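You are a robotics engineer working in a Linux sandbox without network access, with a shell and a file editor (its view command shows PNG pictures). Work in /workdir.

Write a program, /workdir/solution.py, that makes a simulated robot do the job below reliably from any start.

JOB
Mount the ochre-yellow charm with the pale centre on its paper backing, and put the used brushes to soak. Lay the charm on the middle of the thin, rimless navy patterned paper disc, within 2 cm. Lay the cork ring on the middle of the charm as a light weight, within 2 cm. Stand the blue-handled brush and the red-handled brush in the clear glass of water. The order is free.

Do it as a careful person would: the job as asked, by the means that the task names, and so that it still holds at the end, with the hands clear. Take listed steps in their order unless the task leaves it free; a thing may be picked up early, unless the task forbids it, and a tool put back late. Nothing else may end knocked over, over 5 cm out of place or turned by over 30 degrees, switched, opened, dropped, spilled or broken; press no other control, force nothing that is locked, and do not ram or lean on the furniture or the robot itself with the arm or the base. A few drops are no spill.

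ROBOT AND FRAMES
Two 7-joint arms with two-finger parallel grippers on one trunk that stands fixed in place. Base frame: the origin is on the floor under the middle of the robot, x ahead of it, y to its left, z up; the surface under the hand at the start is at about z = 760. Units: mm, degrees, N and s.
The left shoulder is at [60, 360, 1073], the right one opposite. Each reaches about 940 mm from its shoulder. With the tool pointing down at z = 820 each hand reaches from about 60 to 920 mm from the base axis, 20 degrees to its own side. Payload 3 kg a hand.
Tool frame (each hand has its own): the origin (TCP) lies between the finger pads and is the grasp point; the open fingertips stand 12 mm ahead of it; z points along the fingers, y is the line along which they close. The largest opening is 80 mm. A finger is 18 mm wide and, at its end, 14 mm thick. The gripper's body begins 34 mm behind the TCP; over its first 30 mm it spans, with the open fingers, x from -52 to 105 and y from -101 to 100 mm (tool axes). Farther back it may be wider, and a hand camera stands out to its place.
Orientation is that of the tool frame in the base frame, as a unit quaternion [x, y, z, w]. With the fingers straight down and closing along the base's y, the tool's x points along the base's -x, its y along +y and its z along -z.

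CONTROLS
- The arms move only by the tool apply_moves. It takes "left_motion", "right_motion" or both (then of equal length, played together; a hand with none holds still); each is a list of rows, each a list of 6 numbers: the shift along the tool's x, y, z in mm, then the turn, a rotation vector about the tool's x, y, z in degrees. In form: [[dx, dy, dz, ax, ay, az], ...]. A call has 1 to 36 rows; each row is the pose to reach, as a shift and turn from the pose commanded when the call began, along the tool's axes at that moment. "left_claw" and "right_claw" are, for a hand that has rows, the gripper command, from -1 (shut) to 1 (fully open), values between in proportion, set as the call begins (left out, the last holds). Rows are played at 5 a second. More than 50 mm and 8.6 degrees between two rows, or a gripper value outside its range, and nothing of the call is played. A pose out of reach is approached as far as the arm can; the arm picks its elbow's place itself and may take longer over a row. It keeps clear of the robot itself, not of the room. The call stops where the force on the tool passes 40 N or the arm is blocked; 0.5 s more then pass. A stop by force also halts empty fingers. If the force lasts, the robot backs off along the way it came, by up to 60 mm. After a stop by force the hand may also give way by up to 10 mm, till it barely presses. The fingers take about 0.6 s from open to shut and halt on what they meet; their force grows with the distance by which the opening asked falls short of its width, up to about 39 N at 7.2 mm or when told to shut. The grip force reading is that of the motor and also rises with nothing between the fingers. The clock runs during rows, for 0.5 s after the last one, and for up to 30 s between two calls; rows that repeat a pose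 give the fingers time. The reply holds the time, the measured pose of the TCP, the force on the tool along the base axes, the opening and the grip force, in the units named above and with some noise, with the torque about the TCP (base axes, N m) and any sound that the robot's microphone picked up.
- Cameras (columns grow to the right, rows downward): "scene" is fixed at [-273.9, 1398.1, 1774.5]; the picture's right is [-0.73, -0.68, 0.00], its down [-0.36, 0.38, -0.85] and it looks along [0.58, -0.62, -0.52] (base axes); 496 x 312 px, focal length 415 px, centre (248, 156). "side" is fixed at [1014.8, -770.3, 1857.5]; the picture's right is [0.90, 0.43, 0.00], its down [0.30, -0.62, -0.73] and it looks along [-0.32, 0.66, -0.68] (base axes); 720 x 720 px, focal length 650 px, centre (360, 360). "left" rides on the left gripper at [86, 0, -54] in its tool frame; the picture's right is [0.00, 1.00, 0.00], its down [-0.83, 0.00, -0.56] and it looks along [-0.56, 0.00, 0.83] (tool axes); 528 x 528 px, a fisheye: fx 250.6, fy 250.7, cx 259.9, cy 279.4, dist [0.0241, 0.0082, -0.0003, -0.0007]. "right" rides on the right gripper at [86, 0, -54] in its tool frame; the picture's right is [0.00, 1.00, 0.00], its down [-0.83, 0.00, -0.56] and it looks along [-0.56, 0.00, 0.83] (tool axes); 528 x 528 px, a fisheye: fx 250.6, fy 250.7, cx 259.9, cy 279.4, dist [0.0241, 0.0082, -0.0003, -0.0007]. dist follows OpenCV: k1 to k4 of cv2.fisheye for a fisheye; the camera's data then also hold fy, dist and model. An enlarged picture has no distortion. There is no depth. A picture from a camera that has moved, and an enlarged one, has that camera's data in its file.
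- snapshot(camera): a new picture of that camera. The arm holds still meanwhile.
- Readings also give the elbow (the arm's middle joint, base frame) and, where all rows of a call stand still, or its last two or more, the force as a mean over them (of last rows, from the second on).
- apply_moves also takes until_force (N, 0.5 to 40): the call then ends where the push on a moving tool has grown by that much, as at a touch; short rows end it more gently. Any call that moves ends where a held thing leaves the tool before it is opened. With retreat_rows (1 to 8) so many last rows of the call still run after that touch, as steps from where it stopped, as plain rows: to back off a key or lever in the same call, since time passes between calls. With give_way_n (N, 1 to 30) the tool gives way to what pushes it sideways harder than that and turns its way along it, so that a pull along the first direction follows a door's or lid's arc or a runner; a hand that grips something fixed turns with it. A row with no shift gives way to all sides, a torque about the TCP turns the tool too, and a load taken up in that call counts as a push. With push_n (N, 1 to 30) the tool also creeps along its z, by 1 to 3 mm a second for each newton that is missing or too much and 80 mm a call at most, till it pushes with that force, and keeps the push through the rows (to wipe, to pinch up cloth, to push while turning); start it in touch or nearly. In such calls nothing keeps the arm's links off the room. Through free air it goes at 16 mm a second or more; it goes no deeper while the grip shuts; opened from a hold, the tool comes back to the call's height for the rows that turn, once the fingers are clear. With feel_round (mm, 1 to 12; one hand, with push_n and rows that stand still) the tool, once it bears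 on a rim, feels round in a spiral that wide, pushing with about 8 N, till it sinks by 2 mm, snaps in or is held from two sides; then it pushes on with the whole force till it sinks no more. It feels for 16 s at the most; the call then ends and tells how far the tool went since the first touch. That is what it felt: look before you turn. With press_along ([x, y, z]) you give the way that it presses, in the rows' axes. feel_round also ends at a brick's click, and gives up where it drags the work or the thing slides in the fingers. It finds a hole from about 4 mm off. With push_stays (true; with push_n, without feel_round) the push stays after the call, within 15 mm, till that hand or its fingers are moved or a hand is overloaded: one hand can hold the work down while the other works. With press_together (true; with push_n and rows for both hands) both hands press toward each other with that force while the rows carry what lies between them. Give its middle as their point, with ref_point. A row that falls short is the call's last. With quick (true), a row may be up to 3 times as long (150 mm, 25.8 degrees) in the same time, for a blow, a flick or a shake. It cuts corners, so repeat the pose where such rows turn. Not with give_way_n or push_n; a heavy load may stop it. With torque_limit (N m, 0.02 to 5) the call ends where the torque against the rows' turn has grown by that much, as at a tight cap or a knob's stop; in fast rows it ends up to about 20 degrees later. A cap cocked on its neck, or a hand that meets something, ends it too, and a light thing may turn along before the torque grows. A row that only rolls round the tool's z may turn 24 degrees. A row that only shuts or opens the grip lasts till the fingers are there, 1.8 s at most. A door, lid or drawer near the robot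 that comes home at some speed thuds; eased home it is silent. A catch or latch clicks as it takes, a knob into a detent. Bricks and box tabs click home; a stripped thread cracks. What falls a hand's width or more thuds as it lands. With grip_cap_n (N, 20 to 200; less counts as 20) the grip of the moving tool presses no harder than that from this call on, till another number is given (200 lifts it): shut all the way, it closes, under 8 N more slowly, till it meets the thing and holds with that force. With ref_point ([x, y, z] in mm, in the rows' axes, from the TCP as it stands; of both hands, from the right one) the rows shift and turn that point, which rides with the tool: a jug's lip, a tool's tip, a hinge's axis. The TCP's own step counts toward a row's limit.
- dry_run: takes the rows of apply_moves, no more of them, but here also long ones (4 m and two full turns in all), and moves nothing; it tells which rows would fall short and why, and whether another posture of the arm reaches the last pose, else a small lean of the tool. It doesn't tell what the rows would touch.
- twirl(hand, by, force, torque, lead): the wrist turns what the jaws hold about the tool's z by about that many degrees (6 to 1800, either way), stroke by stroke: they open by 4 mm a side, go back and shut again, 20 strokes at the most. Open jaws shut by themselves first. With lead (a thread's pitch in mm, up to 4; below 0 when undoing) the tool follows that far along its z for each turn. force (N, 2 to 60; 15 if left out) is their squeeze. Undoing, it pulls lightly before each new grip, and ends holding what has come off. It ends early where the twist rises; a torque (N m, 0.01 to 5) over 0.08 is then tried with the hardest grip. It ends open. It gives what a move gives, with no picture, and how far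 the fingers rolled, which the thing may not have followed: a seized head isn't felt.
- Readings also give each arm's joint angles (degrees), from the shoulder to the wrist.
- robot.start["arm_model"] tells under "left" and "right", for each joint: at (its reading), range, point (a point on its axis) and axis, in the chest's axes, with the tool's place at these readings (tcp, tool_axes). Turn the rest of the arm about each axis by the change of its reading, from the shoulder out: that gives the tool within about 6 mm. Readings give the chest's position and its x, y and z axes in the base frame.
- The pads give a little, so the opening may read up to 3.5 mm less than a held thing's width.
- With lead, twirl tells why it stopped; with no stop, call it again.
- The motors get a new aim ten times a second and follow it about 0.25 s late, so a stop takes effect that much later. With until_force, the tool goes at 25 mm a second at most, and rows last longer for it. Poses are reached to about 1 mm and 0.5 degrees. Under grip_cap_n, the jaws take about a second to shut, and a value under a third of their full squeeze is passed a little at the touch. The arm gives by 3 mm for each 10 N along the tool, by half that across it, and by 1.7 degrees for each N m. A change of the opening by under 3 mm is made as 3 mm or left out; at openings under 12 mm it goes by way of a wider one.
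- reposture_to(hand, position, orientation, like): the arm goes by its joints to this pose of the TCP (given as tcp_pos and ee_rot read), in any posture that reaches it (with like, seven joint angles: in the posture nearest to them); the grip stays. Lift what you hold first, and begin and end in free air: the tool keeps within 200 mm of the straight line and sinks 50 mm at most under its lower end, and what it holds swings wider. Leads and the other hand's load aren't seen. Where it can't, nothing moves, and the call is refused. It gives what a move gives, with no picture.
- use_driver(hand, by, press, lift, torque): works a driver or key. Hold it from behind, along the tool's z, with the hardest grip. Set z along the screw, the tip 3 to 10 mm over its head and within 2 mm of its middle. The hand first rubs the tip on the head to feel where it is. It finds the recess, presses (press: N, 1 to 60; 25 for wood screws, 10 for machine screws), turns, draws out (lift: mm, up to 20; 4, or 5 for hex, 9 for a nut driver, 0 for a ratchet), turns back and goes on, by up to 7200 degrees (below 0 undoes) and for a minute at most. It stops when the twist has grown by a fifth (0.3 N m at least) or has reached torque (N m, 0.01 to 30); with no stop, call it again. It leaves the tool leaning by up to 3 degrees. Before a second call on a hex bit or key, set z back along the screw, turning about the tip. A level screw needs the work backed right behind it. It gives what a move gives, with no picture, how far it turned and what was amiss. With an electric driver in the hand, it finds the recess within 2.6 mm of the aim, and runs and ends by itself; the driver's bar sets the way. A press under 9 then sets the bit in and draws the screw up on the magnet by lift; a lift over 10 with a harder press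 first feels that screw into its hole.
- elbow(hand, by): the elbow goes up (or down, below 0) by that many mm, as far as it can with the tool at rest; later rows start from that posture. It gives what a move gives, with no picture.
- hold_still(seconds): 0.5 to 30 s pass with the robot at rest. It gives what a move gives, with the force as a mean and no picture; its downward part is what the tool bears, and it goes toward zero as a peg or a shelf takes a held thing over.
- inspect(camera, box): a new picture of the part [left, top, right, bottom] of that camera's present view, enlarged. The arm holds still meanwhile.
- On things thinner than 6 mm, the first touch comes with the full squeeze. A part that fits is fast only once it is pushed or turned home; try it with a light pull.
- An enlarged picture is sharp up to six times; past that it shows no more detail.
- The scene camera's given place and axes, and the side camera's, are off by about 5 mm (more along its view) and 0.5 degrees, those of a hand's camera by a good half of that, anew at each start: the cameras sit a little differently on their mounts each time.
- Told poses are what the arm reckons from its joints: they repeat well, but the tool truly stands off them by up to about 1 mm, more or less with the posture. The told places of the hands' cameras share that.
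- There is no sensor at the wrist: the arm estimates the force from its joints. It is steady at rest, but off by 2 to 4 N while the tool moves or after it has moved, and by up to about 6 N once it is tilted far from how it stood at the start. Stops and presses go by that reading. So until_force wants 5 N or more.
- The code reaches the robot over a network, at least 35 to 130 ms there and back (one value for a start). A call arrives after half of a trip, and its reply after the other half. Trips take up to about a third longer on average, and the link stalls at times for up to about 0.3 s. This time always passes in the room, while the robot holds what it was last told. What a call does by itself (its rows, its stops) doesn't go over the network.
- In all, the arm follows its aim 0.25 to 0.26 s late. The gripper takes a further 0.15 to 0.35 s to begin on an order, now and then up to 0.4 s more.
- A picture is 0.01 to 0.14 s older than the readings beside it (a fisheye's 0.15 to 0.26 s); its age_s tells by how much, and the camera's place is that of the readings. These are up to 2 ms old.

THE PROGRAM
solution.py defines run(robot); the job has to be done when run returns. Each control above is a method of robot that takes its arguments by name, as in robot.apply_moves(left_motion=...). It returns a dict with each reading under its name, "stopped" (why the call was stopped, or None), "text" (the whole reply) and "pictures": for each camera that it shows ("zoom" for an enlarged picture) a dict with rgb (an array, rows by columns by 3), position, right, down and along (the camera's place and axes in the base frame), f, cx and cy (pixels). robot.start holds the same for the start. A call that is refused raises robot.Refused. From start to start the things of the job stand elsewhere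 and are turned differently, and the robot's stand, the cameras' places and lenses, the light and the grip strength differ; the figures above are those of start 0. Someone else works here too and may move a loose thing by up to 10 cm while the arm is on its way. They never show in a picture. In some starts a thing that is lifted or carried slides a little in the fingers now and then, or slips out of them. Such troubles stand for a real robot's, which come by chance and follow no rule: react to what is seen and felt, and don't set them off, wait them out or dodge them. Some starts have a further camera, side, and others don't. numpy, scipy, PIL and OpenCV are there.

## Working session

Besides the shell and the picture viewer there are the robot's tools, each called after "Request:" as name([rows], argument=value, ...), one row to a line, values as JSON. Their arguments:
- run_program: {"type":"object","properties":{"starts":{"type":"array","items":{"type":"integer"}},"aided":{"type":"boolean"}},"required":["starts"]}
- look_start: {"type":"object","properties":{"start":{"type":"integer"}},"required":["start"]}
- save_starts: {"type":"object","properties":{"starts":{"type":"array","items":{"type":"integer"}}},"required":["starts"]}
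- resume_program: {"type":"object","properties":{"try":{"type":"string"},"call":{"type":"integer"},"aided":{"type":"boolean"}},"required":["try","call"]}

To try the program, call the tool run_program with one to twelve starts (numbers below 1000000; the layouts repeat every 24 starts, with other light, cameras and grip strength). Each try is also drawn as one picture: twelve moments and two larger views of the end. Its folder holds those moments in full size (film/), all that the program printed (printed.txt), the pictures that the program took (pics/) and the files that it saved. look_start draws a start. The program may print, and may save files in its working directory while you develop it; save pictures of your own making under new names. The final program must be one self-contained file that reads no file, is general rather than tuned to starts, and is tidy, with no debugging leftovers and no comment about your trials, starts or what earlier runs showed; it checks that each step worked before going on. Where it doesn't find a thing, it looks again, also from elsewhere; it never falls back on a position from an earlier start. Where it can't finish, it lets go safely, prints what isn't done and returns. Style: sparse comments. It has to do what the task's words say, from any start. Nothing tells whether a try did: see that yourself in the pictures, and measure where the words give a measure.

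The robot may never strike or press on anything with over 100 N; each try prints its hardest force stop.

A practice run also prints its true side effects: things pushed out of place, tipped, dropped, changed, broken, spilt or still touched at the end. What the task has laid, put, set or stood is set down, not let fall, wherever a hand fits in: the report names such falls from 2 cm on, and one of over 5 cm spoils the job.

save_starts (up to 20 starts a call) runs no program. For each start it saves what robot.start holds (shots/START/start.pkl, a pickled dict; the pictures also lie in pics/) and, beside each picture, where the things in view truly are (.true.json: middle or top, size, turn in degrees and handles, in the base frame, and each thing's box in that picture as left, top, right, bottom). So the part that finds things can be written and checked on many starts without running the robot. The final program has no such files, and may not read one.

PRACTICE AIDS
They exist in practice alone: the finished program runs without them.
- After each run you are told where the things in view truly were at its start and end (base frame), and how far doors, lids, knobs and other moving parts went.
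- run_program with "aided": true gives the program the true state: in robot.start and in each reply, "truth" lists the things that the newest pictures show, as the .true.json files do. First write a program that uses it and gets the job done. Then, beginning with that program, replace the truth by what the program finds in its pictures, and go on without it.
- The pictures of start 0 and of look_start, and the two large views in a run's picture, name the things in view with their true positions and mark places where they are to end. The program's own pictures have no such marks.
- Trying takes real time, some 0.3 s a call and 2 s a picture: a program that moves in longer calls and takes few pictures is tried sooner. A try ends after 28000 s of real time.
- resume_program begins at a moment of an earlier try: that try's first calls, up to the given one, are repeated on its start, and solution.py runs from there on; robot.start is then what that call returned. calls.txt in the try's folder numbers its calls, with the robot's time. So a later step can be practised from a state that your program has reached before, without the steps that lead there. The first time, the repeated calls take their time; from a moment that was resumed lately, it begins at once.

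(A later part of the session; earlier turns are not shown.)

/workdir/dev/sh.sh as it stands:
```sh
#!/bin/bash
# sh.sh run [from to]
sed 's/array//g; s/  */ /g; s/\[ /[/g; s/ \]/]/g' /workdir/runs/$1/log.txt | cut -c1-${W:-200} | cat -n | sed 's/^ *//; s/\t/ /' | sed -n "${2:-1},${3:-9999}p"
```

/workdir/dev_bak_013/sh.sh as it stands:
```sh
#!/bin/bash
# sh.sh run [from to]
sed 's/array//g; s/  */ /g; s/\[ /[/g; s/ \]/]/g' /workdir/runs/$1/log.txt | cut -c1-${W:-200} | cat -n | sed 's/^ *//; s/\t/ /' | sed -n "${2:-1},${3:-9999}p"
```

```bash
cd /workdir/dev; ./sh.sh 016_start42 | cut -c1-220 | head -220
```

```text
1  1 right [400. -560. 1080. -20. 20.] err [0. 0.5 -0.6 0.3 -0.3] w 80.0 [-12 -15 -15 131 -6 84 -5] 
2  2 left [520. 400. 1060. 0. 25.] err [-0.4 0.4 0.4 0.1 -0.2] w 80.0 [2 1 -7 116 -2 88 -4] 
3  look 0 
4  5 left [720. 380. 1060. 40. 10.] err [0. -0.6 -1.1 -0.3 0.2] w 80.0 [3 26 -8 83 10 80 33] 
5  look 1 
6  8 left [740. 130. 1040. -50. 10.] err [1.7 0. -0.3 0.3 0.] w 80.0 [16 42 7 60 -9 87 -27] 
7  look 2 
8  12 left [790. 80. 1030. -185. 25.] err [0.2 -0.5 -0.7 0.3 -0.3] w 80.0 [2 36 26 84 -32 42 -144] 
9  look 3 
10  15 left [560. 60. 1060. -150. 25.] err [0.2 1.4 -0.4 -0.4 0.2] w 80.0 [11 2 26 121 -32 50 -95] 
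11  look 4 
12  18 left [430. 170. 1040. -80. 30.] err [-0.1 -0.5 0.3 -0. -0.1] w 80.0 [10 -9 26 131 -18 79 -39] 
13  look 5 
14  21 left [400. 560. 1080. 20. 20.] err [-0.8 0.2 0.5 -0.1 -0.1] w 80.0 [-22 -15 -7 131 -4 84 -7] 
15  22 right [520. -400. 1060. 0. 25.] err [0.9 -0.7 0.8 -0.4 0.2] w 80.0 [-1 2 -4 116 -2 88 -4] 
16  look 6 
17  25 right [720. -380. 1060. -40. 10.] err [0.3 1.1 -0.2 0.1 -0.] w 80.0 [1 26 -6 83 8 80 34] 
18  look 7 
19  28 right [740. -130. 1040. 50. 10.] err [-0.2 -0.2 0.6 -0.3 0.] w 80.0 [14 41 10 61 -11 87 -26] 
20  look 8 
21  32 right [790. -80. 1030. 185. 25.] err [-0.1 0.4 0.6 0. -0.] w 80.0 [0 36 28 84 -34 42 -144] 
22  look 9 
23  35 right [560. -60. 1060. 150. 25.] err [0.7 -1. -0.5 -0.1 0.1] w 80.0 [8 3 28 121 -32 51 -95] 
24  look 10 
25  38 right [430. -170. 1040. 80. 30.] err [0.1 0. 1. 0.3 -0.] w 80.0 [8 -9 28 131 -17 79 -39] 
26  look 11 
27 survey 760.5 {'charm': (([579.9, 170.5]), 348, 0.92), 'disc': (([580.7, 58.3]), 0, 0.74), 'ring': (([452.1, 165.9]), 0, 0.89), 'glass': (([325.4, -97.1]), 0, 0.67), 'blue brush': (([648.4, -63.3]), -9
28  41 right [400. -560. 1080. -20. 20.] err [-1.1 -0.3 -0.3 0.1 0.1] w 80.0 [-24 -15 -5 131 -4 84 -7] 
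29 plan left [579.9 170.5 773.9 -30. 15.] [580.7 58.3 775.9 -30. 15.]
30  43 left [579.9 170.5 910. -30. 15.] err [1.5 0.6 -0.7 0.1 0.2] w 56.0 [5 22 16 113 -9 62 -3] 
31  44 left [579.9 170.5 873.9 -30. 15.] err [-0.3 0.4 -0. -0.1 0.2] w 56.0 [6 25 16 114 -10 57 -2] 
32  look 12 
33  spot charm (([580.8, 170.2]), 348, 0.0, 0.96) true [589.0, 166.0, 764.0] yaw -103.0 tilt 2
34  47 left [580.8 170.2 813.9 -30. 15.] err [0.2 -0.1 0.3 -0.1 0.2] w 56.0 [6 32 16 113 -14 52 0] 
35  look 13 
36  spot charm (([581.2, 169.9]), 348, 0.0, 0.94) true [589.0, 166.0, 764.0] yaw -103.0 tilt 2
37  50 left [580.8 170.2 779.9 -30. 15.] err [-0.1 -0.1 -0.2 0.1 -0.3] w 56.0 [6 36 14 113 -15 48 1] 
38  51 left [580.8 170.2 761.9 -30. 15.] err [1.1 -0.4 12.8 0.1 -0.2] w 56.0 [7 37 14 112 -15 47 1] STOP
39  touch None 0.8
40  52 left [580.8 170.2 776.2 -30. 15.] err [-0.8 0. 0. 0.1 -0.3] w 56.0 [6 36 14 113 -15 47 1] 
41  grip 0 36.4
42  55 left [580.8 170.2 809.7 -30. 15.] err [-0.7 0.3 0. 0.1 0.4] w 36.4 [6 32 15 113 -14 51 0] 
43  56 left [580.1 170.5 815. -29.9 15.4] err [0.2 0. -0.1 0. 0.] w 36.4 [6 32 15 113 -14 52 0] 
44  57 left [614.1 39.1 820.9 -30. 15.] err [-0.2 -0.8 -0.4 -0.3 -0.1] w 36.4 [16 44 17 91 -13 62 8] 
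45  look 14 charm true [623.0, 35.0, 809.0] yaw -104.0 tilt 2
46  spot disc (([580.8, 58.8]), 0, 0.0, 0.73) true [580.0, 57.0, 761.0] yaw -21.0 tilt 3
47  60 left [580.8 58.8 820.9 -30. 15.] err [0.3 0.3 0.2 0.3 -0.2] w 36.4 [14 38 17 102 -13 57 8] 
48  61 left [580.8 58.8 781.9 -30. 15.] err [-0.2 -0.5 -0.3 -0.3 -0.1] w 36.4 [16 42 16 101 -14 54 8] 
49  62 left [580.8 58.8 763.9 -30. 15.] err [-0.5 -0.1 12.6 -0.3 -0.1] w 36.4 [16 43 16 101 -14 53 8] STOP
50  touch charm 0.6
51  grip 52 52.4
52  65 left [580.4 58.7 816.5 -30.3 14.9] err [0.4 0.6 0.2 0.1 0.] w 52.4 [15 38 17 102 -13 57 8] 
53  66 left [630. 30.7 880. -30.2 20.] err [0.1 -0.1 -1. 0.2 0.3] w 52.4 [18 46 17 78 -11 78 6] 
54  look 15 
55  spot disc None true [580.0, 57.0, 760.0] yaw -21.0 tilt 0
56  spot charm (([581.9, 60.]), 345, 0.0, 0.94) true [590.0, 55.0, 764.0] yaw -104.0 tilt 3
57 plan left [452.1 165.9 774.3 -30. 25.] [581.9 60. 784.8 -30. 25.]
58  70 left [630.2 30.6 910. -30. 20.2] err [0. 0.1 0.4 0. 0.] w 52.4 [18 43 17 77 -11 81 6] 
59  71 left [452.1 165.9 910. -30. 25.] err [-0.1 0.5 0.6 -0.1 -0.3] w 80.0 [9 9 18 130 -5 66 0] 
60  72 left [452.1 165.9 874.3 -30. 25.] err [-0.7 -0.3 -0.4 -0.1 0.5] w 80.0 [9 14 18 130 -6 62 2] 
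61  look 16 
62  spot ring (([452.7, 165.8]), 0, np.float64(0.0), 0.9) true [452.0, 164.0, 766.0] yaw -179.0 tilt 0
63  75 left [452.7 165.8 814.3 -30. 25.] err [0.8 -0.6 0.4 -0.2 0.1] w 80.0 [10 22 16 130 -9 54 4] 
64  look 17 
65  spot ring (([413.3, 216.4]), 0, np.float64(0.0), 0.88) true [412.0, 214.0, 766.0] yaw -168.0 tilt 0
66  78 left [453.5 165.3 910. -30.2 25.1] err [-1.2 0.8 -0.6 0.1 -0.3] w 80.0 [9 10 18 130 -4 66 0] 
67  79 left [400. 560. 1080. 20. 20.] err [-0.2 0. -0.2 0.1 -0.2] w 80.0 [-18 -15 -10 131 -5 84 -6] 
68 plan right [413.3 216.4 772.5 100. 0.] [581.9 60. 783. 100. 0.]
69  82 right [413.3 216.4 910. 100. 0.] err [-0.4 0.8 0.3 0.1 0.] w 80.0 [30 37 34 96 -25 54 -27] 
70  83 right [413.3 216.4 872.5 100. 0.] err [-0.2 -0.2 -0. 0.1 0.1] w 80.0 [31 41 32 96 -26 51 -26] 
71  look 18 
72  spot ring (([412.2, 214.7]), 0, np.float64(0.0), 0.88) true [412.0, 214.0, 766.0] yaw -168.0 tilt 0
73  86 right [412.2 214.7 872.5 100. 0.] err [0.5 0.2 0.1 0.1 0.1] w 80.0 [31 41 32 97 -26 51 -26] 
74  87 right [412.2 214.7 812.5 100. 0.] err [-0. 0. 0.3 -0.3 0.] w 80.0 [33 46 29 96 -30 45 -24] 
75  look 19 
76  spot ring (([412.2, 215.1]), 0, np.float64(0.0), 0.84) true [412.0, 214.0, 766.0] yaw -168.0 tilt 0
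77  90 right [412.2 214.7 778.5 100. 0.] err [-0.6 0. -0.6 -0.3 0.] w 80.0 [35 50 27 95 -31 42 -23] 
78  91 right [412.2 214.7 760.5 100. 0.] err [-0.3 0.4 12.3 0.2 0.1] w 80.0 [35 51 27 94 -31 43 -24] STOP
79  touch None 0.3
80  92 right [412.2 214.7 775.3 100. 0.] err [-0.3 -0.8 -0.1 -0.3 -0.2] w 80.0 [35 50 27 95 -31 42 -23] 
81  grip 0 59.2
82  95 right [412.2 214.7 807.8 100. 0.] err [0.2 -0.5 0. 0.1 -0.3] w 59.2 [33 47 28 96 -29 44 -25] 
83  96 right [412.4 214.2 815. 100.1 -0.3] err [0.1 0.1 0.5 0. 0.] w 59.2 [33 46 29 96 -29 45 -25] 
84  97 right [577.5 84.7 828. 100. 0.] err [0.2 0.6 -0.1 0.3 0.2] w 59.2 [17 45 27 94 -27 47 -44] 
85  look 20 ring true [577.0, 86.0, 819.0] yaw -167.0 tilt 0
86  spot charm (([580.9, 59.1]), 348, 0.0, 0.92) true [590.0, 55.0, 764.0] yaw -104.0 tilt 3
87  spot disc None true [580.0, 57.0, 760.0] yaw -21.0 tilt 0
88  100 right [580.9 59.1 828. 100. 0.] err [0.3 -0.1 0.2 -0.2 0.4] w 59.2 [15 43 27 98 -26 46 -45] 
89  101 right [580.9 59.1 789. 100. 0.] err [0.6 0.1 0.1 -0.2 -0.4] w 59.2 [16 47 25 97 -28 41 -44] 
90  102 right [580.9 59.1 771. 100. 0.] err [0.4 0.6 12.7 -0.2 -0.2] w 59.2 [16 48 25 97 -28 42 -44] STOP
91  touch ring 0.7
92  grip 74 74.2
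93  105 right [581.4 59.7 823.7 99.8 -0.2] err [-0.5 -0.1 0.1 0. 0.] w 74.2 [15 44 27 98 -26 45 -46] 
94  106 right [571.6 114.1 880. 99.8 20.] err [-0.5 -0.5 0.3 0.4 -0.2] w 74.2 [32 48 21 76 -32 74 -39] 
95  look 21 
96  spot disc None true [580.0, 57.0, 760.0] yaw -21.0 tilt 0
97  spot charm None true [590.0, 56.0, 764.0] yaw -104.0 tilt 3
98  spot ring (([581.2, 61.4]), 0, np.float64(8.0), 0.89) true [582.0, 61.0, 775.0] yaw -168.0 tilt 3
99 plan right [651.1 -21.4 774.2 86.3 20.] [299.8 -111.8 885.5 210. -48.]
100  110 right [571.1 113.8 910. 100.2 19.8] err [-0.2 0.3 -0.5 0. 0.] w 74.2 [32 46 22 75 -32 77 -40] 
101  111 right [651.1 -21.4 910. 86.3 20.] err [0.4 -1. 0.4 -0.3 -0.1] w 25.6 [21 42 17 81 -28 74 -39] 
102  112 right [651.1 -21.4 874.2 86.3 20.] err [-0.4 0.8 0.1 0.2 0.4] w 25.6 [22 45 17 81 -29 72 -38] 
103  look 22 
104  spot blue brush (([647.8, -64.5]), -94, 0.0, 0.99) true [648.0, -65.0, 764.0] yaw -94.0 tilt 0
105  115 right [650.5 -22.6 874.2 86.3 20.] err [-0. 0. 0.1 0.3 -0.3] w 25.6 [21 44 17 82 -29 70 -38] 
106  116 right [650.5 -22.6 814.2 86.3 20.] err [0.6 -0.3 0.2 -0.2 -0.] w 25.6 [22 50 15 81 -30 66 -36] 
107  look 23 
108  spot blue brush (([647.5, -64.2]), -94, 0.0, 0.99) true [648.0, -65.0, 764.0] yaw -94.0 tilt 0
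109  119 right [650.5 -22.6 780.2 86.3 20.] err [-0.5 -0.2 -0.6 -0.2 -0.] w 25.6 [23 54 14 80 -31 64 -36] 
110  120 right [650.5 -22.6 762.2 86.3 20.] err [0.2 0.3 12.6 -0.2 -0.] w 25.6 [23 54 14 80 -31 63 -36] STOP
111  touch None 0.6
112  121 right [650.5 -22.6 775.4 86.3 20.] err [0.3 0.3 -0.6 -0.2 -0.] w 25.6 [23 54 14 80 -31 63 -35] 
113  grip 0 5.0
114  124 right [650.5 -22.6 809.8 86.3 20.] err [-1. -0.1 0.1 0.1 0.] w 5.0 [22 50 15 81 -30 65 -36] 
115  look 24 blue brush true [647.0, -65.0, 799.0] yaw -94.0 tilt 1
116  gauge 0.7 [119.4 -0. 55.1] 20.2 err [0.3 1.3 0.3] -0.6
117  127 right [649.7 -22.7 845. 86.5 19.9] err [0.3 0.3 0.6 -0.1 0.4] w 5.0 [22 47 16 81 -29 69 -38] 
118  129 right [328.1 -164.8 1013. 210. -12.] err [-0.6 -0.6 0.6 -0. 0.1] w 5.0 [9 -30 26 153 14 68 -186] 
119  look 25 blue brush true [354.0, -150.0, 982.0] yaw 30.0 tilt 32
120  spot glass (([324. , -97.6]), 0, 0.0, 0.81) true [325.0, -98.0, 803.0] yaw -109.0 tilt 0
121  132 right [298.1 -112.8 998. 210. -47.8] err [0.4 -0. -0.4 0.1 -0.] w 5.0 [9 1 32 130 8 97 -171] 
122  look 26 blue brush true [304.0, -110.0, 954.0] yaw 30.0 tilt 68
123  gauge 0.5 [119. -0. 54.9] 20.2 err [-0.6 -0.1 2.1] 0.0
124  135 right [296.9 -113.3 992.5 210. -47.8] err [-0.6 0.2 -0.3 0.1 -0.] w 5.0 [9 1 32 130 8 96 -171] 
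125  136 right [296.9 -113.3 898.5 210. -47.8] err [0.3 0.7 0.1 0.1 -0.] w 5.0 [10 13 32 133 3 82 -168] 
126  137 right [296.9 -113.3 880.5 210. -47.8] err [0.2 0.4 12.7 0.2 -0.] w 5.0 [10 14 32 134 3 81 -168] STOP
127  touch blue brush 0.7
128  grip 22 22.0
129  140 right [326. -96.3 923.4 210.2 -47.8] err [0.2 -0.7 0.4 -0.1 -0.] w 22.0 [10 15 31 126 2 88 -167] 
130  142 right [299.4 -20. 1000. 60.1 20.] err [-0.4 0.7 0.1 -0. 0.2] w 22.0 [-23 -24 75 133 19 75 -22] 
131  look 27 
132  146 right [400. -560. 1080. -20. 20.] err [1.1 0.2 0.6 0.2 0.1] w 22.0 [-57 -16 26 130 2 84 -14] 
133  147 right [403.5 -79.9 1000. 60. 20.] err [0.5 -0.2 -2.4 -0.2 0.3] w 22.0 [-30 -5 71 129 -3 71 -18] 
134  look 28 
135  spot glass (([327.1, -98.5]), 0, 0.0, 0.76) true [325.0, -98.0, 803.0] yaw -109.0 tilt 0
136 standing {'blue brush': (([347.1, -83.5, 768.]), ([256.7, -132.2, 915.8]))}
137  150 right [400. -560. 1080. -20. 20.] err [0.6 0.2 -0.9 -0.2 -0.] w 22.0 [-58 -16 27 131 3 84 -14] 
138 plan right [511.9 -192.9 774.4 -72.1 30.] [310.3 -123.2 886.7 210. -38.]
139  152 right [511.9 -192.9 910. -72.1 30.] err [-2.1 1. 1.4 0.2 0.2] w 26.0 [-41 11 54 138 32 43 60] 
140  153 right [511.9 -192.9 874.4 -72.1 30.] err [0.1 -0.1 -1.1 0.2 0.2] w 26.0 [-38 18 50 138 28 37 60] 
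141  look 29 
142  spot red brush (([502.7, -164.7]), 108, 0.0, 0.99) true [502.0, -164.0, 764.0] yaw 108.0 tilt 0
143  156 right [512. -193.2 814.4 -72.1 30.] err [-0.1 0.2 -0. 0. -0.] w 26.0 [-32 28 44 138 23 28 60] 
144  look 30 
145  spot red brush (([502.7, -164.2]), 108, 0.0, 1.0) true [502.0, -164.0, 764.0] yaw 108.0 tilt 0
146  159 right [512. -193.2 780.4 -72.1 30.] err [0.1 -0.3 0.3 0.1 -0.] w 26.0 [-30 34 41 136 20 24 61] 
147  160 right [512. -193.2 762.4 -72.1 30.] err [0.5 -0.6 13. 0. -0.] w 26.0 [-30 35 41 136 20 23 60] STOP
148  touch None 1.0
149  161 right [512. -193.2 776. -72.1 30.] err [0.2 0.6 -0.6 -0. -0.1] w 26.0 [-29 34 40 136 20 24 61] 
150  grip 0 5.5
151  164 right [512. -193.2 810.4 -72.1 30.] err [-0.6 -0.4 -0.1 0. -0.1] w 5.5 [-32 29 44 138 22 28 61] 
152  look 31 red brush true [502.0, -165.0, 799.0] yaw 108.0 tilt 1
153  gauge 0.4 [97.9 -0. 69.4] 29.9 err [0.4 -0.5 -0.2] -1.0
154  169 right [344.3 -172.9 1002.6 210. -12.] err [-0.7 -0.3 -0.6 -0. 0.2] w 5.5 [12 -26 21 153 10 64 -185] 
155  look 32 red brush true [356.0, -166.0, 973.0] yaw 30.0 tilt 41
156  spot glass (([321.5, -95.7]), 0, 0.0, 0.69) true [325.0, -98.0, 803.0] yaw -109.0 tilt 0
157  173 right [297.1 -18. 1000. 60. 30.] err [-0.4 -0.1 0.2 -0.1 0.1] w 5.5 [-39 -37 88 125 26 90 -30] 
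158  look 33 red brush true [282.0, -44.0, 989.0] yaw -120.0 tilt 1
159  176 right [401. -78.2 1000. 59.9 30.] err [0.5 0.1 -0.2 0. 0.1] w 5.5 [-58 -36 92 121 20 86 -40] 
160  look 34 red brush true [386.0, -104.0, 988.0] yaw -120.0 tilt 1
161  spot glass (([327.1, -98.3]), 0, 0.0, 0.76) true [325.0, -98.0, 803.0] yaw -109.0 tilt 0
162 standing {'blue brush': (([347.1, -83.3, 768.]), ([256.7, -132. , 915.8]))}
163  180 right [344.2 -172.6 1002.6 210. -12.] err [0.3 0.1 0.2 0.2 0.] w 5.5 [8 -27 25 152 12 65 -187] 
164  look 35 red brush true [357.0, -165.0, 974.0] yaw 30.0 tilt 41
165  spot glass (([321. , -96.1]), 0, 0.0, 0.7) true [325.0, -98.0, 803.0] yaw -109.0 tilt 0
166  184 right [296.2 -18.5 1000. 60.2 30.] err [-0.2 -0.3 -0.8 0.2 -0.1] w 5.5 [-40 -42 86 125 29 92 -34] 
167  look 36 red brush true [281.0, -45.0, 987.0] yaw -120.0 tilt 1
168  187 right [400.3 -77.9 1000. 60.4 30.] err [-0.4 0.2 0.7 -0.3 0.1] w 5.5 [-57 -41 91 121 24 88 -43] 
169  look 37 red brush true [385.0, -104.0, 989.0] yaw -120.0 tilt 1
170  spot glass (([327.2, -98.1]), 0, 0.0, 0.75) true [325.0, -98.0, 803.0] yaw -109.0 tilt 0
171 standing {'blue brush': (([347.2, -83.1, 768.]), ([256.9, -131.9, 915.8]))}
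172  191 right [344.4 -172.5 1002.6 210. -12.] err [0.2 -0.3 0. 0. 0.1] w 5.5 [5 -28 28 152 14 65 -189] 
173  look 38 red brush true [357.0, -165.0, 974.0] yaw 30.0 tilt 41
174  spot glass (([321. , -95.9]), 0, 0.0, 0.68) true [325.0, -98.0, 803.0] yaw -109.0 tilt 0
175  195 right [296.7 -18.2 1000. 59.9 30.] err [0.1 0.6 -0.2 -0.3 -0.1] w 5.5 [-40 -46 86 124 32 94 -36] 
176  look 39 red brush true [281.0, -44.0, 988.0] yaw -120.0 tilt 1
177  198 right [400.6 -78.7 1000. 59.7 30.] err [0.2 -0.6 0.8 0. 0.2] w 5.5 [-57 -45 89 121 26 90 -46] 
178  look 40 red brush true [385.0, -106.0, 989.0] yaw -120.0 tilt 1
179  spot glass (([327.2, -98.5]), 0, 0.0, 0.74) true [325.0, -98.0, 803.0] yaw -109.0 tilt 0
180 standing {'blue brush': (([347.2, -83.5, 768.]), ([256.8, -132.3, 915.8]))}
181  202 right [344.4 -172.9 1002.6 210. -12.] err [-0.3 -0.8 0.2 0.1 0.] w 5.5 [2 -28 30 152 15 66 -190] 
182  look 41 red brush true [357.0, -166.0, 974.0] yaw 30.0 tilt 41
183  spot glass (([320.8, -96.2]), 0, 0.0, 0.67) true [325.0, -98.0, 803.0] yaw -109.0 tilt 0
184  206 right [296.2 -18.6 1000. 60.1 30.] err [0.3 -0.3 0.1 -0.1 -0.] w 5.5 [-41 -50 85 124 34 96 -38] 
185  look 42 red brush true [281.0, -45.0, 988.0] yaw -120.0 tilt 1
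186  209 right [400.2 -78.6 1000. 59.9 30.] err [-0.1 0.1 0. -0.1 0.2] w 5.5 [-57 -48 89 120 29 91 -48] 
187  look 43 red brush true [385.0, -105.0, 988.0] yaw -120.0 tilt 1
188  spot glass (([327. , -97.9]), 0, 0.0, 0.76) true [325.0, -98.0, 803.0] yaw -109.0 tilt 0
189 standing {'blue brush': (([347. , -82.9, 768.]), ([256.7, -131.6, 915.8]))}
190  213 right [344.2 -172.2 1002.6 210. -12.] err [0.4 -0.1 -0.3 0. 0.3] w 5.5 [0 -29 33 152 16 66 -191] 
191  look 44 red brush true [357.0, -165.0, 973.0] yaw 30.0 tilt 41
192  spot glass (([320.9, -95.9]), 0, 0.0, 0.72) true [325.0, -98.0, 803.0] yaw -109.0 tilt 0
193  217 right [296.5 -18.3 1000. 59.9 30.] err [1.4 -0.3 -0.2 -0.2 0.2] w 5.5 [-42 -52 85 123 36 97 -40] 
194  look 45 red brush true [282.0, -45.0, 988.0] yaw -120.0 tilt 1
195  220 right [400.5 -78.8 1000. 59.7 30.] err [-0.7 0.5 0.8 -0. -0.1] w 5.5 [-57 -51 88 120 31 92 -49] 
196  look 46 red brush true [384.0, -105.0, 989.0] yaw -120.0 tilt 1
197  spot glass (([327.1, -97.9]), 0, 0.0, 0.74) true [325.0, -98.0, 803.0] yaw -109.0 tilt 0
198 standing {'blue brush': (([347.1, -82.9, 768.]), ([256.7, -131.6, 915.8]))}
199 soak: the red brush could not be lined up with the glass
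200  224 right [460. -240. 835. 60. 29.9] err [0.2 -0.1 -0.4 0.2 -0.] w 5.5 [-80 -56 107 134 40 64 -67] 
201  225 right [460. -240. 781. 60. 29.9] err [0.3 -0.5 0.1 0.1 0.4] w 5.5 [-86 -60 115 132 45 59 -67] 
202  226 right [460. -240. 763. 60. 29.9] err [0.4 0. 12.4 -0.2 0.1] w 5.5 [-86 -60 116 132 45 59 -67] STOP
203  touch red brush 0.4
204  grip 22 21.4
205  229 right [460.4 -240. 815.4 59.8 30.] err [-0.5 -0.5 -0.2 0. 0.] w 21.4 [-83 -57 110 133 41 62 -66] 
206  230 right [463.4 -186.2 960. 29.8 20.] err [-1.3 0.1 0.1 -0.1 -0.4] w 21.4 [-71 -50 87 129 42 82 -41] 
207  look 47 
208  spot red brush (([444.9, -265.9]), -120, 0.0, 0.99) true [445.0, -266.0, 764.0] yaw -120.0 tilt 0
209  233 right [400. -560. 1080. -20. 20.] err [-0.1 0.4 0. 0. -0.] w 21.4 [-105 -41 64 129 25 91 -37] 
210  reposture_to [-35.8, -14.6, 6.4, 130.7, -1.8, 83.7, -9.5]
211 plan right [460. -239.9 774.4 59.9 30.] [310.3 -122.6 886.7 210. -38.]
212  236 right [460. -239.9 910. 59.9 30.] err [2.4 -0.3 0.8 -0.2 -0.2] w 25.5 [-7 8 31 134 -23 66 -21] 
213  237 right [460. -239.9 874.4 59.9 30.] err [-1.2 -0.4 -0.5 0. 0.1] w 25.5 [-6 12 30 135 -27 62 -17] 
214  look 48 
215  spot red brush (([444.7, -265.5]), -120, 0.0, 0.99) true [445.0, -266.0, 764.0] yaw -120.0 tilt 0
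216  240 right [459.7 -239.5 814.4 59.9 30.] err [-0.1 0.1 0.2 0. -0.1] w 25.5 [-5 22 27 134 -33 57 -12] 
217  look 49 
218  spot red brush (([444.7, -264.9]), -120, 0.0, 0.99) true [445.0, -266.0, 764.0] yaw -120.0 tilt 0
219  243 right [459.7 -239.5 780.4 59.9 30.] err [0.3 -0.2 -0.3 0. -0.1] w 25.5 [-5 27 26 133 -37 54 -8] 
220  244 right [459.7 -239.5 762.4 59.9 30.] err [0.1 0.7 12.8 0. 0.2] w 25.5 [-4 28 25 132 -38 54 -7] STOP
```

```bash
cd /workdir/dev; wc -l p*.py; cat p4_job.py
```

```text
   95 p1_head.py
  422 p2_vision.py
  198 p3_hand.py
  544 p4_job.py
 1259 total
# The job

class Bench:
    """What is known of the table: fixed clutter, and where the job's things were last seen."""

    def __init__(self, views, things):
        self.things, self.standing, self.askew = things, {}, set()
        bare, heights = map_table(views)
        self.bare = ndimage.distance_transform_edt(bare) * MAP_CELL
        grid = level(*AREA, TABLE, MAP_CELL)
        for name, thing in things.items():
            if name in ROUND:
                heights[np.linalg.norm(grid[..., :2] - thing.xy, axis=-1) < RADIUS[name] + 16] = 0
        heights *= ndimage.binary_opening(heights >= 20, iterations=2)
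        self.clutter = np.vstack([grid[heights >= h] + [0, 0, h] for h in range(5, 111, 5)])

    def outline(self, name):
        if name in self.standing:
            return np.linspace(*self.standing[name], 46)
        thing = self.things[name]
        if name in BRUSHES:
            half = BRUSH / 2 * unit(thing.heading)
            return np.linspace([*thing.xy + half, TABLE + 4], [*thing.xy - half, TABLE + 4], 46)
        eyelet = [(*thing.xy + r * unit(thing.heading), TABLE + 3) for r in (25, 30, 35) if name == "charm"]
        heights = TABLE + thing.foot + np.arange(HEIGHT[name], -0.1, -4)
        return np.array(eyelet + [(*thing.xy + r * RADIUS[name] * unit(a), z)
                                  for z, r, a in product(heights, (0.6, 1), range(0, 360, 10))])

    def obstacles(self, *ignored):
        names = [name for name in self.things | self.standing if name not in ignored]
        return cKDTree(np.vstack([self.clutter, *map(self.outline, names)]))

    def bare_round(self, points):
        return ndimage.map_coordinates(self.bare, ((points[:, :2] - AREA[0]) / MAP_CELL).T, order=0).min()

    def gap(self, a, b):
        return distance(self.things[a].xy, self.things[b].xy) if a in self.things and b in self.things else np.inf


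def clearance(obstacles, hand, poses, opening):
    fingers, body = (np.vstack(part) for part in zip(*(hand.outline(pose, opening) for pose in poses)))
    return min(2 * obstacles.query(fingers, distance_upper_bound=20)[0].min(),
               obstacles.query(body, distance_upper_bound=40)[0].min(), 40)


def pose_cost(obstacles, hand, pose, opening):
    room = clearance(obstacles, hand, [pose, shifted(pose, 20), shifted(pose, 40)], opening)
    return hand.effort(pose) + 8 * ramp(room, 35, 5) ** 3 if room > 5 else np.inf


def swing_cost(obstacles, xy, reach, lying, skew):
    """A brush that is taken askew swings into line as the fingers shut."""
    along = np.linspace(reach - BRUSH - 6, reach + 6, 25)
    before, after = (obstacles.query([*xy, TABLE + 4] + np.outer(along, [*unit(way), 0]), distance_upper_bound=30)[0]
                     for way in (lying, lying + 1.2 * skew))
    return (skew / 9) ** 2 + 15 * ramp(after[after < before - 1].min(initial=30), 25, 8)


def cheapest(options):
    return sorted((option for option in options if np.isfinite(option[0])), key=lambda option: option[0])


class Job:
    def __init__(self, robot):
        self.robot = robot
        self.hands = Hand(robot, "left"), Hand(robot, "right")
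        self.table, self.bench = TABLE, None
        self.failed, self.searches, self.tries = [], Counter(), Counter()

    # Looking

    def sweep(self):
        views = []
        for hand in self.hands:
            self.make_way(hand)
            for pose in SURVEY:
                self.attempt(self.travel, hand, hand.mirrored(pose))
                views.append(hand.look())
        return views

    def survey(self):
        views = [hand.view(self.robot.start) for hand in self.hands] + self.sweep()
        mounts = calibrate(views)
        for view in views:
            view.remount(mounts[view.name])
        for hand in self.hands:
            hand.mount = mounts[hand.name]
        self.table = TABLE + mounts["left"][6]
        things = {name: find_round(name, views) for name in ROUND} | {name: find_brush(name, views) for name in BRUSHES}
        self.bench = Bench(views, {name: thing for name, thing in things.items() if thing})

    def spot(self, name, views, anywhere=False):
        """Find a thing in these views, near its last place or anywhere, and remember it."""
        things = self.bench.things
        near = None if anywhere or name not in things else things[name].xy
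        if name == "ring":
            thing = find_ring(views, near, things.get("charm"))
        else:
            thing = find_brush(name, views, near) if name in BRUSHES else find_round(name, views, near)
        if thing:
            things[name] = thing
        return thing

    def view_of(self, place, height, aside=0.0):
        """A picture from above a place, by the hand that is busy or else by the handier one."""
        options = []
        hands = [hand for hand in self.hands if hand.held] or self.hands
        for hand, turn, span in product(hands, range(-180, 180, 30), ((320, 760), (370, 700), (420, 620))):
            over = hand.pose_at([*place, TABLE + height], hand.pose[3] + turn, hand.grasp_tilt if hand.held else 20)
            over = shifted(over, ahead=55, aside=aside)
            reach = distance(over, hand.arm.shoulder)
            off = np.clip(reach, *span) - reach
            over[:2] += off * unit(hand.arm.bearing(over))
            way = distance(hand.pos, over) / 300 + abs(over[3] - hand.pose[3]) / 120
            options.append((abs(off) / 30 + 1.5 * hand.effort(shifted(over, 30)) + way, hand, over))
        _, hand, over = min(options, key=lambda option: option[0])
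        self.make_way(hand)
        self.travel(hand, over)
        return hand.look()

    def locate(self, name):
        """Look for a thing afresh: round its last place, then over the whole table."""
        if name in self.bench.things:
            for height, aside in ((200, 60), (260, -80), (300, 0)):
                if self.spot(name, [self.view_of(self.bench.things[name].xy, height, aside)]):
                    return
        if not any(hand.held for hand in self.hands) and self.searches[name] < 2:
            if self.spot(name, self.sweep(), anywhere=True):
                return
            self.searches[name] += 1
        self.bench.things.pop(name, None)
        raise Trouble(f"the {name} is not to be seen")

    def require(self, *names):
        for name in names:
            if name not in self.bench.things:
                self.locate(name)

    def unmoved(self, name, view, within=6, turn=360):
        before, now = self.bench.things[name], self.spot(name, [view])
        if not now:
            self.locate(name)
            now = self.bench.things[name]
        return distance(before.xy, now.xy) < within and abs(wrap(before.heading - now.heading)) < turn

    # Travelling

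    def park(self, hand):
        if distance(hand.pos, hand.rest) > 20:
            self.travel(hand, hand.rest)
        if hand.twisted():
            hand.unwind()

    def make_way(self, hand):
        for other in self.hands:
            if other is not hand or (hand.twisted() and not hand.held and hand.pos[2] > TABLE + 150):
                self.park(other)

    def route(self, hand, goal, opening):
        """The lowest clear way across. A long one runs high, unless a load can go low with room to spare."""
        floors = [(height, 28) for height in range(150, 300, 15)]
        if distance(hand.pose, goal) < 110 and abs(goal[3] - hand.pose[3]) < 45:
            floors = [(height, 28) for height in range(30, 150, 15)] + floors
        elif hand.held:
            floors = [(55, 39), (85, 39)] + floors
        obstacles = self.bench and self.bench.obstacles(hand.held, "disc")
        for height, room in floors:
            path = np.linspace(*(shifted(end, max(TABLE + height - end[2], 0)) for end in (hand.pose, goal)), 40)
            if not obstacles or clearance(obstacles, hand, path, opening) > room:
                break
        return path

    def travel(self, hand, goal, opening=None):
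        """Up as far as the clutter asks, across, and down to the goal."""
        if np.allclose(hand.pose, goal, atol=1.5) and opening is None:
            return
        path = self.route(hand, goal, max(hand.width, opening or 0))
        if path[0, 2] > hand.pos[2] + 5:
            hand.move(path[0])
        hand.move(path[-1], opening=opening)
        if path[-1, 2] > goal[2] + 2:
            hand.move(goal)

    # Planning

    def table_pose(self, hand, xy, yaw, tilt, foot=0.0):
        return hand.pose_at([*xy, self.table + foot + fingertip_depth(tilt)], yaw, tilt)

    def shunned(self, pose):
        return sum(3.0 for bad in self.failed if distance(bad, pose) < 14 and abs(wrap(2 * (bad[3] - pose[3]))) < 50)

    def lay_options(self, hand, tilt, name, base, obstacles):
        foot = HEIGHT[base] + GRIPS[name].lift
        poses = (self.table_pose(hand, self.bench.things[base].xy, yaw, tilt, foot) for yaw in range(0, 360, 10))
        return cheapest((pose_cost(obstacles, hand, pose, GRIPS[name].release), pose) for pose in poses)

    def round_grasps(self, name, base):
        """Ways to take the charm or the ring, each with a pose that lays it level on its base."""
        thing = self.bench.things[name]
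        around = self.bench.obstacles(*[other for other in ("disc", name) if self.bench.gap(name, other) < 50])
        sticks_out = thing.heading if name == "charm" else None
        if name == "ring" and 5 < self.bench.gap("ring", "charm") < 48:
            sticks_out = heading(self.bench.things["charm"].xy - thing.xy)
        at_base = self.bench.obstacles(name, "charm", "disc")
        for hand, tilt in product(self.hands, (0, 15, 25, 33, 40, -15)):
            lays = self.lay_options(hand, tilt, name, base, at_base) if base else None
            for yaw in range(0, 360, 10):
                skew = 0 if sticks_out is None else abs(wrap(2 * (yaw - sticks_out))) / 2
                if skew > 48 or lays == []:
                    continue
                pose = self.table_pose(hand, thing.xy, yaw, tilt)
                cost = pose_cost(around, hand, pose, GRIPS[name].opening) + 2 * ramp(skew, 25, 48) + abs(tilt - 3) / 20
                onward, lay = cheapest((c + abs(p[3] - pose[3]) / 200, p) for c, p in lays)[0] if lays else (0, pose)
                yield cost + onward + self.shunned(pose), hand, pose, lay

    def stand_options(self, hand, name, tip, way):
        """Poses that stand a brush, given in the tool frame, on the glass's floor and lean it toward the rim."""
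        glass, obstacles = self.bench.things["glass"].xy, self.bench.obstacles(name)
        others = [cKDTree(self.bench.outline(other)) for other in self.bench.standing]
        tilt = heading(way[::2]) - LEAN
        empty = copy(hand)
        empty.held = None
        options = []
        for yaw, aside in product(range(0, 360, 15), (-13, -7, 0, 7, 13) if others else (0,)):
            foot = np.r_[glass + aside * unit(yaw + 90) - (8 + 0.3 * abs(aside)) * unit(yaw), self.table + FLOOR + 1]
            rot = axes([0, 0, 0, yaw, tilt])
            pose = hand.pose_at(foot - rot @ tip, yaw, tilt)
            swept = np.linspace(foot, foot - BRUSH * rot @ way, 46) + np.outer(range(0, 100, 5), [0, 0, 1])[:, None]
            tangle = sum(4 * ramp(other.query(swept)[0].min(), 15, 3) for other in others)
            cost = pose_cost(obstacles, empty, pose, GRIPS[name].release) + tangle + abs(aside) / 20
            if np.isfinite(cost):
                options.append((cost + self.shunned(pose) + 0.5 * hand.arm.strain(shifted(pose, OVER_GLASS)), pose))
        return cheapest(options)

    def brush_grasps(self, name):
        """Ways to take a brush: by the handle for the glass, or anyhow to draw it out of a tight place."""
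        thing, obstacles = self.bench.things[name], self.bench.obstacles(name)
        for hand, tilt in product(self.hands, (-15, 0, 20, 30, 38)):
            way = np.insert(unit(tilt), 1, 0)
            stands = self.stand_options(hand, name, HOLD * way + [0, 0, 10], way) if tilt >= 20 else []
            for reach, turn, skew in product(np.arange(HOLD - 60, HOLD + 25, 12), (180, 0), (0, -10, 10, -20, 20)):
                xy = thing.xy + (BRUSH / 2 - reach) * unit(thing.heading)
                pose = self.table_pose(hand, xy, thing.heading + turn + skew, tilt)
                cost = (pose_cost(obstacles, hand, pose, GRIPS[name].opening) + self.shunned(pose)
                        + swing_cost(obstacles, xy, reach, thing.heading, skew))
                if stands and turn and reach > HOLD - 15:
                    onward, stand = cheapest((c + abs(p[3] - pose[3]) / 300, p) for c, p in stands)[0]
                    yield cost + onward + abs(reach - HOLD) / 30 + abs(tilt - 30) / 25, hand, pose, stand
                else:
                    yield cost + 7 + abs(reach - BRUSH / 2) / 40 + abs(tilt) / 50, hand, pose, None

    def first_in_reach(self, options):
        refused = set()
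        for _, hand, grasp, onward in cheapest(options):
            kind = hand.name, round(grasp[3] / 25), grasp[4], onward is None
            if kind in refused or len(refused) > 30:
                continue
            self.make_way(hand)
            way = [shifted(hand.pose, max(TABLE + 150 - hand.pos[2], 0)), shifted(grasp, HOVER), grasp]
            if hand.reaches(way if onward is None else way + [shifted(grasp, HOVER), shifted(onward, HOVER), onward]):
                return hand, grasp, onward
            refused.add(kind)
        raise Trouble("no clear way to take hold")

    # Handling

    def take(self, name, grasps):
        """Pick a thing up; tell with which hand, and whether that hold suits the next step."""
        grip, turn = GRIPS[name], 5 if name in BRUSHES else 20
        for slack in range(5):
            planned = self.bench.things[name]
            hand, grasp, onward = self.first_in_reach(grasps())
            self.travel(hand, shifted(grasp, HOVER), grip.opening)
            if not self.unmoved(name, hand.look(), 8 + slack, turn):
                continue
            grasp[:2] += self.bench.things[name].xy - planned.xy
            self.make_way(hand)
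            self.travel(hand, shifted(grasp, HOVER))
            if not hand.lower(shifted(grasp, 40)):
                self.failed.append(grasp)
                raise Trouble(f"something is in the way to the {name}")
            if self.unmoved(name, hand.look(), 6 + slack, turn):
                break
        else:
            raise Trouble(f"the {name} does not stay where it was seen")
        self.make_way(hand)
        self.travel(hand, shifted(grasp, 40))
        self.failed.append(grasp)
        if hand.touch_down(grasp) > 4:
            raise Trouble(f"the fingers met something beside the {name}")
        grasp[2] = hand.pos[2]
        hand.move(shifted(grasp, grip.lift + min(self.bench.things[name].foot, 3)))
        hand.grip(0, grip_cap_n=grip.force)
        if not grip.widths[0] < hand.width < grip.widths[1]:
            hand.grip(grip.opening)
            raise Trouble(f"the fingers did not close on the {name}")
        self.failed.pop()
        hand.held, hand.grasp_tilt, hand.grasp_width = name, grasp[4], hand.width
        hand.load = (self.bench.outline(name) + [0, 0, self.table - TABLE] - hand.pos) @ hand.rot
        hand.load[:, 1] -= hand.load[:, 1] if name in BRUSHES else hand.load[:, 1].mean()
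        hand.move(shifted(grasp, 35), 10)
        return hand, onward is not None

    def set_down(self, hand, pose):
        name = hand.held
        if hand.touch_down(pose) > 15:
            self.failed.append(pose)
            raise Trouble(f"the {name} met something on its way down")
        hand.let_go(GRIPS[name].release)
        hand.move(shifted(hand.pose, 40), 10)

    def note_load(self, hand):
        """Remember the held thing as lying under the hand, which is where to look for it next."""
        if hand.held in self.bench.things:
            middle = hand.pos + hand.rot @ hand.load.mean(0)
            self.bench.things[hand.held] = self.bench.things[hand.held]._replace(xy=middle[:2])

    def set_aside(self, hand):
        """Put the held thing down on a roomy, bare spot."""
        name, obstacles = hand.held, self.bench.obstacles(hand.held)
        tilt, room = hand.grasp_tilt, 90
        if name in BRUSHES:
            tilt, room = np.clip(wrap(2 * heading((hand.load[0] - hand.load[-1])[::2])) / 2, -20, 42), 130
        spots = []
        for x, y, yaw in product(range(300, 800, 40), range(-400, 401, 40), range(0, 360, 30)):
            pose = self.table_pose(hand, (x, y), yaw, tilt, GRIPS[name].lift)
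            if 380 < distance(pose, hand.arm.shoulder) < 700:
                points = pose[:3] + hand.load[::9] @ axes(pose).T
                tight = ramp(obstacles.query(points, distance_upper_bound=room)[0].min(), room, 0)
                covered = ramp(self.bench.bare_round(points), 35, 0)
                way = distance(pose, hand.pos) / 300 + abs(pose[3] - hand.pose[3]) / 200
                spots.append((8 * tight + 8 * covered + way + self.shunned(pose), pose))
        spots = cheapest((cost + pose_cost(obstacles, hand, pose, GRIPS[name].release), pose)
                         for cost, pose in cheapest(spots)[:80])
        if not spots:
            raise Trouble(f"no room to put the {name} down")
        pose = spots[0][1]
        self.travel(hand, shifted(pose, 60))
        self.note_load(hand)
        self.set_down(hand, pose)
        self.locate(name)

    def lay(self, name):
        base = BASE[name]
        self.require(name, base)
        if name == "charm" and min(self.bench.gap("ring", "charm"), self.bench.gap("ring", "disc")) < 52:
            self.set_aside(self.take("ring", lambda: self.round_grasps("ring", None))[0])
            self.review_stack(name)
            return
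        hand, _ = self.take(name, lambda: self.round_grasps(name, base))
        for _ in range(4):
            options = self.lay_options(hand, hand.grasp_tilt, name, base, self.bench.obstacles(name, "charm", "disc"))
            beside = {"up": 45, "ahead": 25 + 0.9 * hand.grasp_tilt}
            options = cheapest((c + abs(p[3] - hand.pose[3]) / 200 + 0.5 * hand.arm.strain(shifted(p, **beside)), p)
                               for c, p in options)
            if not options:
                raise Trouble(f"the {base} is out of reach with this hold")
            pose = options[0][1]
            self.travel(hand, shifted(pose, **beside))
            view = hand.look()
            steady = self.unmoved(base, view)
            if name == "ring":
                self.check_mount(view)
            if steady:
                break
        else:
            raise Trouble(f"the {base} does not stay where it was seen")
        pose[:2] = self.bench.things[base].xy
        self.travel(hand, shifted(pose, 45))
        self.note_load(hand)
        self.set_down(hand, pose)
        self.review_stack(name)

    def check_mount(self, view):
        self.spot("disc", [view])
        if self.bench.gap("charm", "disc") > CENTRED:
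            raise Trouble("the charm has left the middle of its disc")

    def review_stack(self, top):
        """See how the top thing lies. What it hides counts as unmoved, unless that shows off centre."""
        things, base = self.bench.things, BASE[top]
        view = self.view_of(things[top].xy, 120)
        seen = {name: self.spot(name, [view]) for name in dict.fromkeys(("disc", "charm", top))}
        self.bench.askew.discard(top)
        if not seen[top]:
            self.locate(top)
        elif not seen[base] and self.bench.gap(top, base) < 50 and self.tries[top] < TRIES - 2:
            if top == "ring":
                if shows_pale_centre(view, things[top].xy):
                    return
                self.bench.askew.add(top)
            xy = find_peeping(base, view, top, things[top].xy)
            if xy is not None:
                things[base] = things[base]._replace(xy=xy)

    def gauge_brush(self, hand, view):
        """Measure how the brush lies in the fingers now; tell how far its tip is from where it was."""
        tip, end = hand.load[[0, -1]]
        way = normalised(tip - end)
        origin = hand.pos - [0, 0, self.table - TABLE]
        pivot = origin + hand.rot @ (tip - (tip - [0, 0, 9]) @ way * way)
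        found = find_held_brush(hand.held, view, pivot, hand.rot @ way, hand.rot[:, 1])
        if found is None:
            raise Trouble(f"the {hand.held} does not lie in the fingers as it should")
        new_tip, way = (found[0] - origin) @ hand.rot, found[1] @ hand.rot
        hand.load = np.linspace(new_tip, new_tip - BRUSH * way, len(hand.load))
        return np.linalg.norm(new_tip - tip)

    def aim_brush(self, hand):
        """Bring the held brush upright over the glass; return the pose at which it stands."""
        for _ in range(5):
            tip, end = hand.load[[0, -1]]
            options = self.stand_options(hand, hand.held, tip, normalised(tip - end))
            options = cheapest((cost + abs(pose[3] - hand.pose[3]) / 300, pose) for cost, pose in options)
            if not options or options[0][0] > 9:
                raise Trouble(f"no clear way into the glass with this hold on the {hand.held}")
            pose, glass = options[0][1], self.bench.things["glass"].xy
            over = shifted(pose, OVER_GLASS)
            beside = (np.r_[shifted(over, 15, aside=aside)[:4], max(over[4], -12)] for aside in (60, -60))
            self.travel(hand, min(beside, key=lambda place: hand.arm.strain(place) - place[0] / 100))
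            if not self.unmoved("glass", hand.look()):
                if self.bench.standing:
                    self.review_glass()
                continue
            self.travel(hand, over)
            if self.gauge_brush(hand, hand.look()) < 7:
                pose[:3] += np.r_[self.bench.things["glass"].xy - glass, 0] + axes(pose) @ (tip - hand.load[0])
                return pose
        raise Trouble(f"the {hand.held} could not be lined up with the glass")

    def soak(self, name):
        self.require(name, "glass")
        hand, ready = self.take(name, lambda: self.brush_grasps(name))
        if not ready:
            self.set_aside(hand)
            return
        self.gauge_brush(hand, hand.look())
        tried_at = np.inf, np.inf
        for _ in range(4):
            pose = self.aim_brush(hand)
            hand.move(shifted(pose, OVER_GLASS - 5))
            above, glass = hand.touch_down(pose), self.bench.things["glass"].xy
            # A touch at an odd height is trusted only once the glass has been seen to stand still.
            if -2 < above < 3 or (above < 12 and distance(tried_at, glass) < 8):
                break
            if above >= 12:
                self.failed.append(pose)
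            tried_at = glass
            hand.move(shifted(pose, OVER_GLASS), 10)
        else:
            raise Trouble(f"the {name} does not go down into the glass")
        self.note_load(hand)
        hand.let_go(GRIPS[name].release)
        hand.move(hand.pose - np.r_[45 * hand.rot[:, 2], 0, 0], 10)
        self.review_glass()

    def review_glass(self):
        """See which brushes stand in the glass."""
        loose = [name for name in BRUSHES if all(hand.held != name for hand in self.hands)]
        for _ in range(2):
            views = [self.view_of(self.bench.things["glass"].xy, 240, aside) for aside in (60, -60)]
            seen = self.spot("glass", views)
            found = {name: find_standing(name, views, self.bench.things["glass"].xy) for name in loose}
            self.bench.standing = {name: ends for name, ends in found.items() if ends}
            if seen or self.bench.standing:
                return
            self.locate("glass")

    def recover(self):
        """Leave both hands empty and clear of the table."""
        for hand in self.hands:
            if hand.held:
                hand.pause(1.5)
            lost = hand.held if not hand.holds() else None
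            if lost:
                self.note_load(hand)
                self.bench.askew.add(lost)
                hand.let_go(GRIPS[lost].release)
            if hand.pos[2] < TABLE + 60:
                hand.move(shifted(hand.pose, TABLE + 70 - hand.pos[2]), 10)
            if hand.held:
                self.set_aside(hand)
            if lost in BRUSHES and self.bench.gap(lost, "glass") < 150:
                self.review_glass()
            if lost and lost not in self.bench.standing:
                self.locate(lost)

    def withdraw(self):
        """Put down what is still held, right where it is, and park both hands."""
        for hand in self.hands:
            if hand.holds():
                hand.lower(shifted(hand.pose, TABLE - hand.pos[2]))
            if hand.held:
                self.note_load(hand)
                hand.let_go(GRIPS[hand.held].release)
            self.park(hand)

    # The order of work

    def undone(self, within=CENTRED):
        if not self.bench:
            return list(GRIPS)
        steps = [name for name, base in BASE.items() if self.bench.gap(name, base) > within or name in self.bench.askew]
        return steps + [name for name in BRUSHES if name not in self.bench.standing]

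    def attempt(self, action, *arguments):
        try:
            action(*arguments)
            return True
        except (Trouble, self.robot.Refused) as trouble:
            print(f"{action.__name__}: {trouble}")
            return False

    def review(self):
        if "ring" in self.bench.things:
            self.review_stack("ring")
        if "glass" in self.bench.things and len(self.bench.standing) < len(BRUSHES):
            self.review_glass()

    def work(self):
        reviewed = False
        while True:
            undone = self.undone()
            steps = [name for name in undone if self.tries[name] < TRIES and not (name == "ring" and "charm" in undone)]
            if not steps and reviewed:
                return
            reviewed = not steps
            if not steps:
                done = self.attempt(self.review)
            else:
                name = steps[0]
                self.tries[name] += 1
                done = self.attempt(self.soak if name in BRUSHES else self.lay, name)
            if not (done or any(self.attempt(self.recover) for _ in range(3)) or self.attempt(self.withdraw)):
                return


def run(robot):
    job = Job(robot)
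    if any(job.attempt(job.survey) for _ in range(3)):
        job.work()
    job.attempt(job.withdraw)
    undone = [f"{name} on the {BASE[name]}" if name in BASE else f"{name} in the glass" for name in job.undone(18)]
    print("Not done: " + ", ".join(undone) if undone else "All done.")
```

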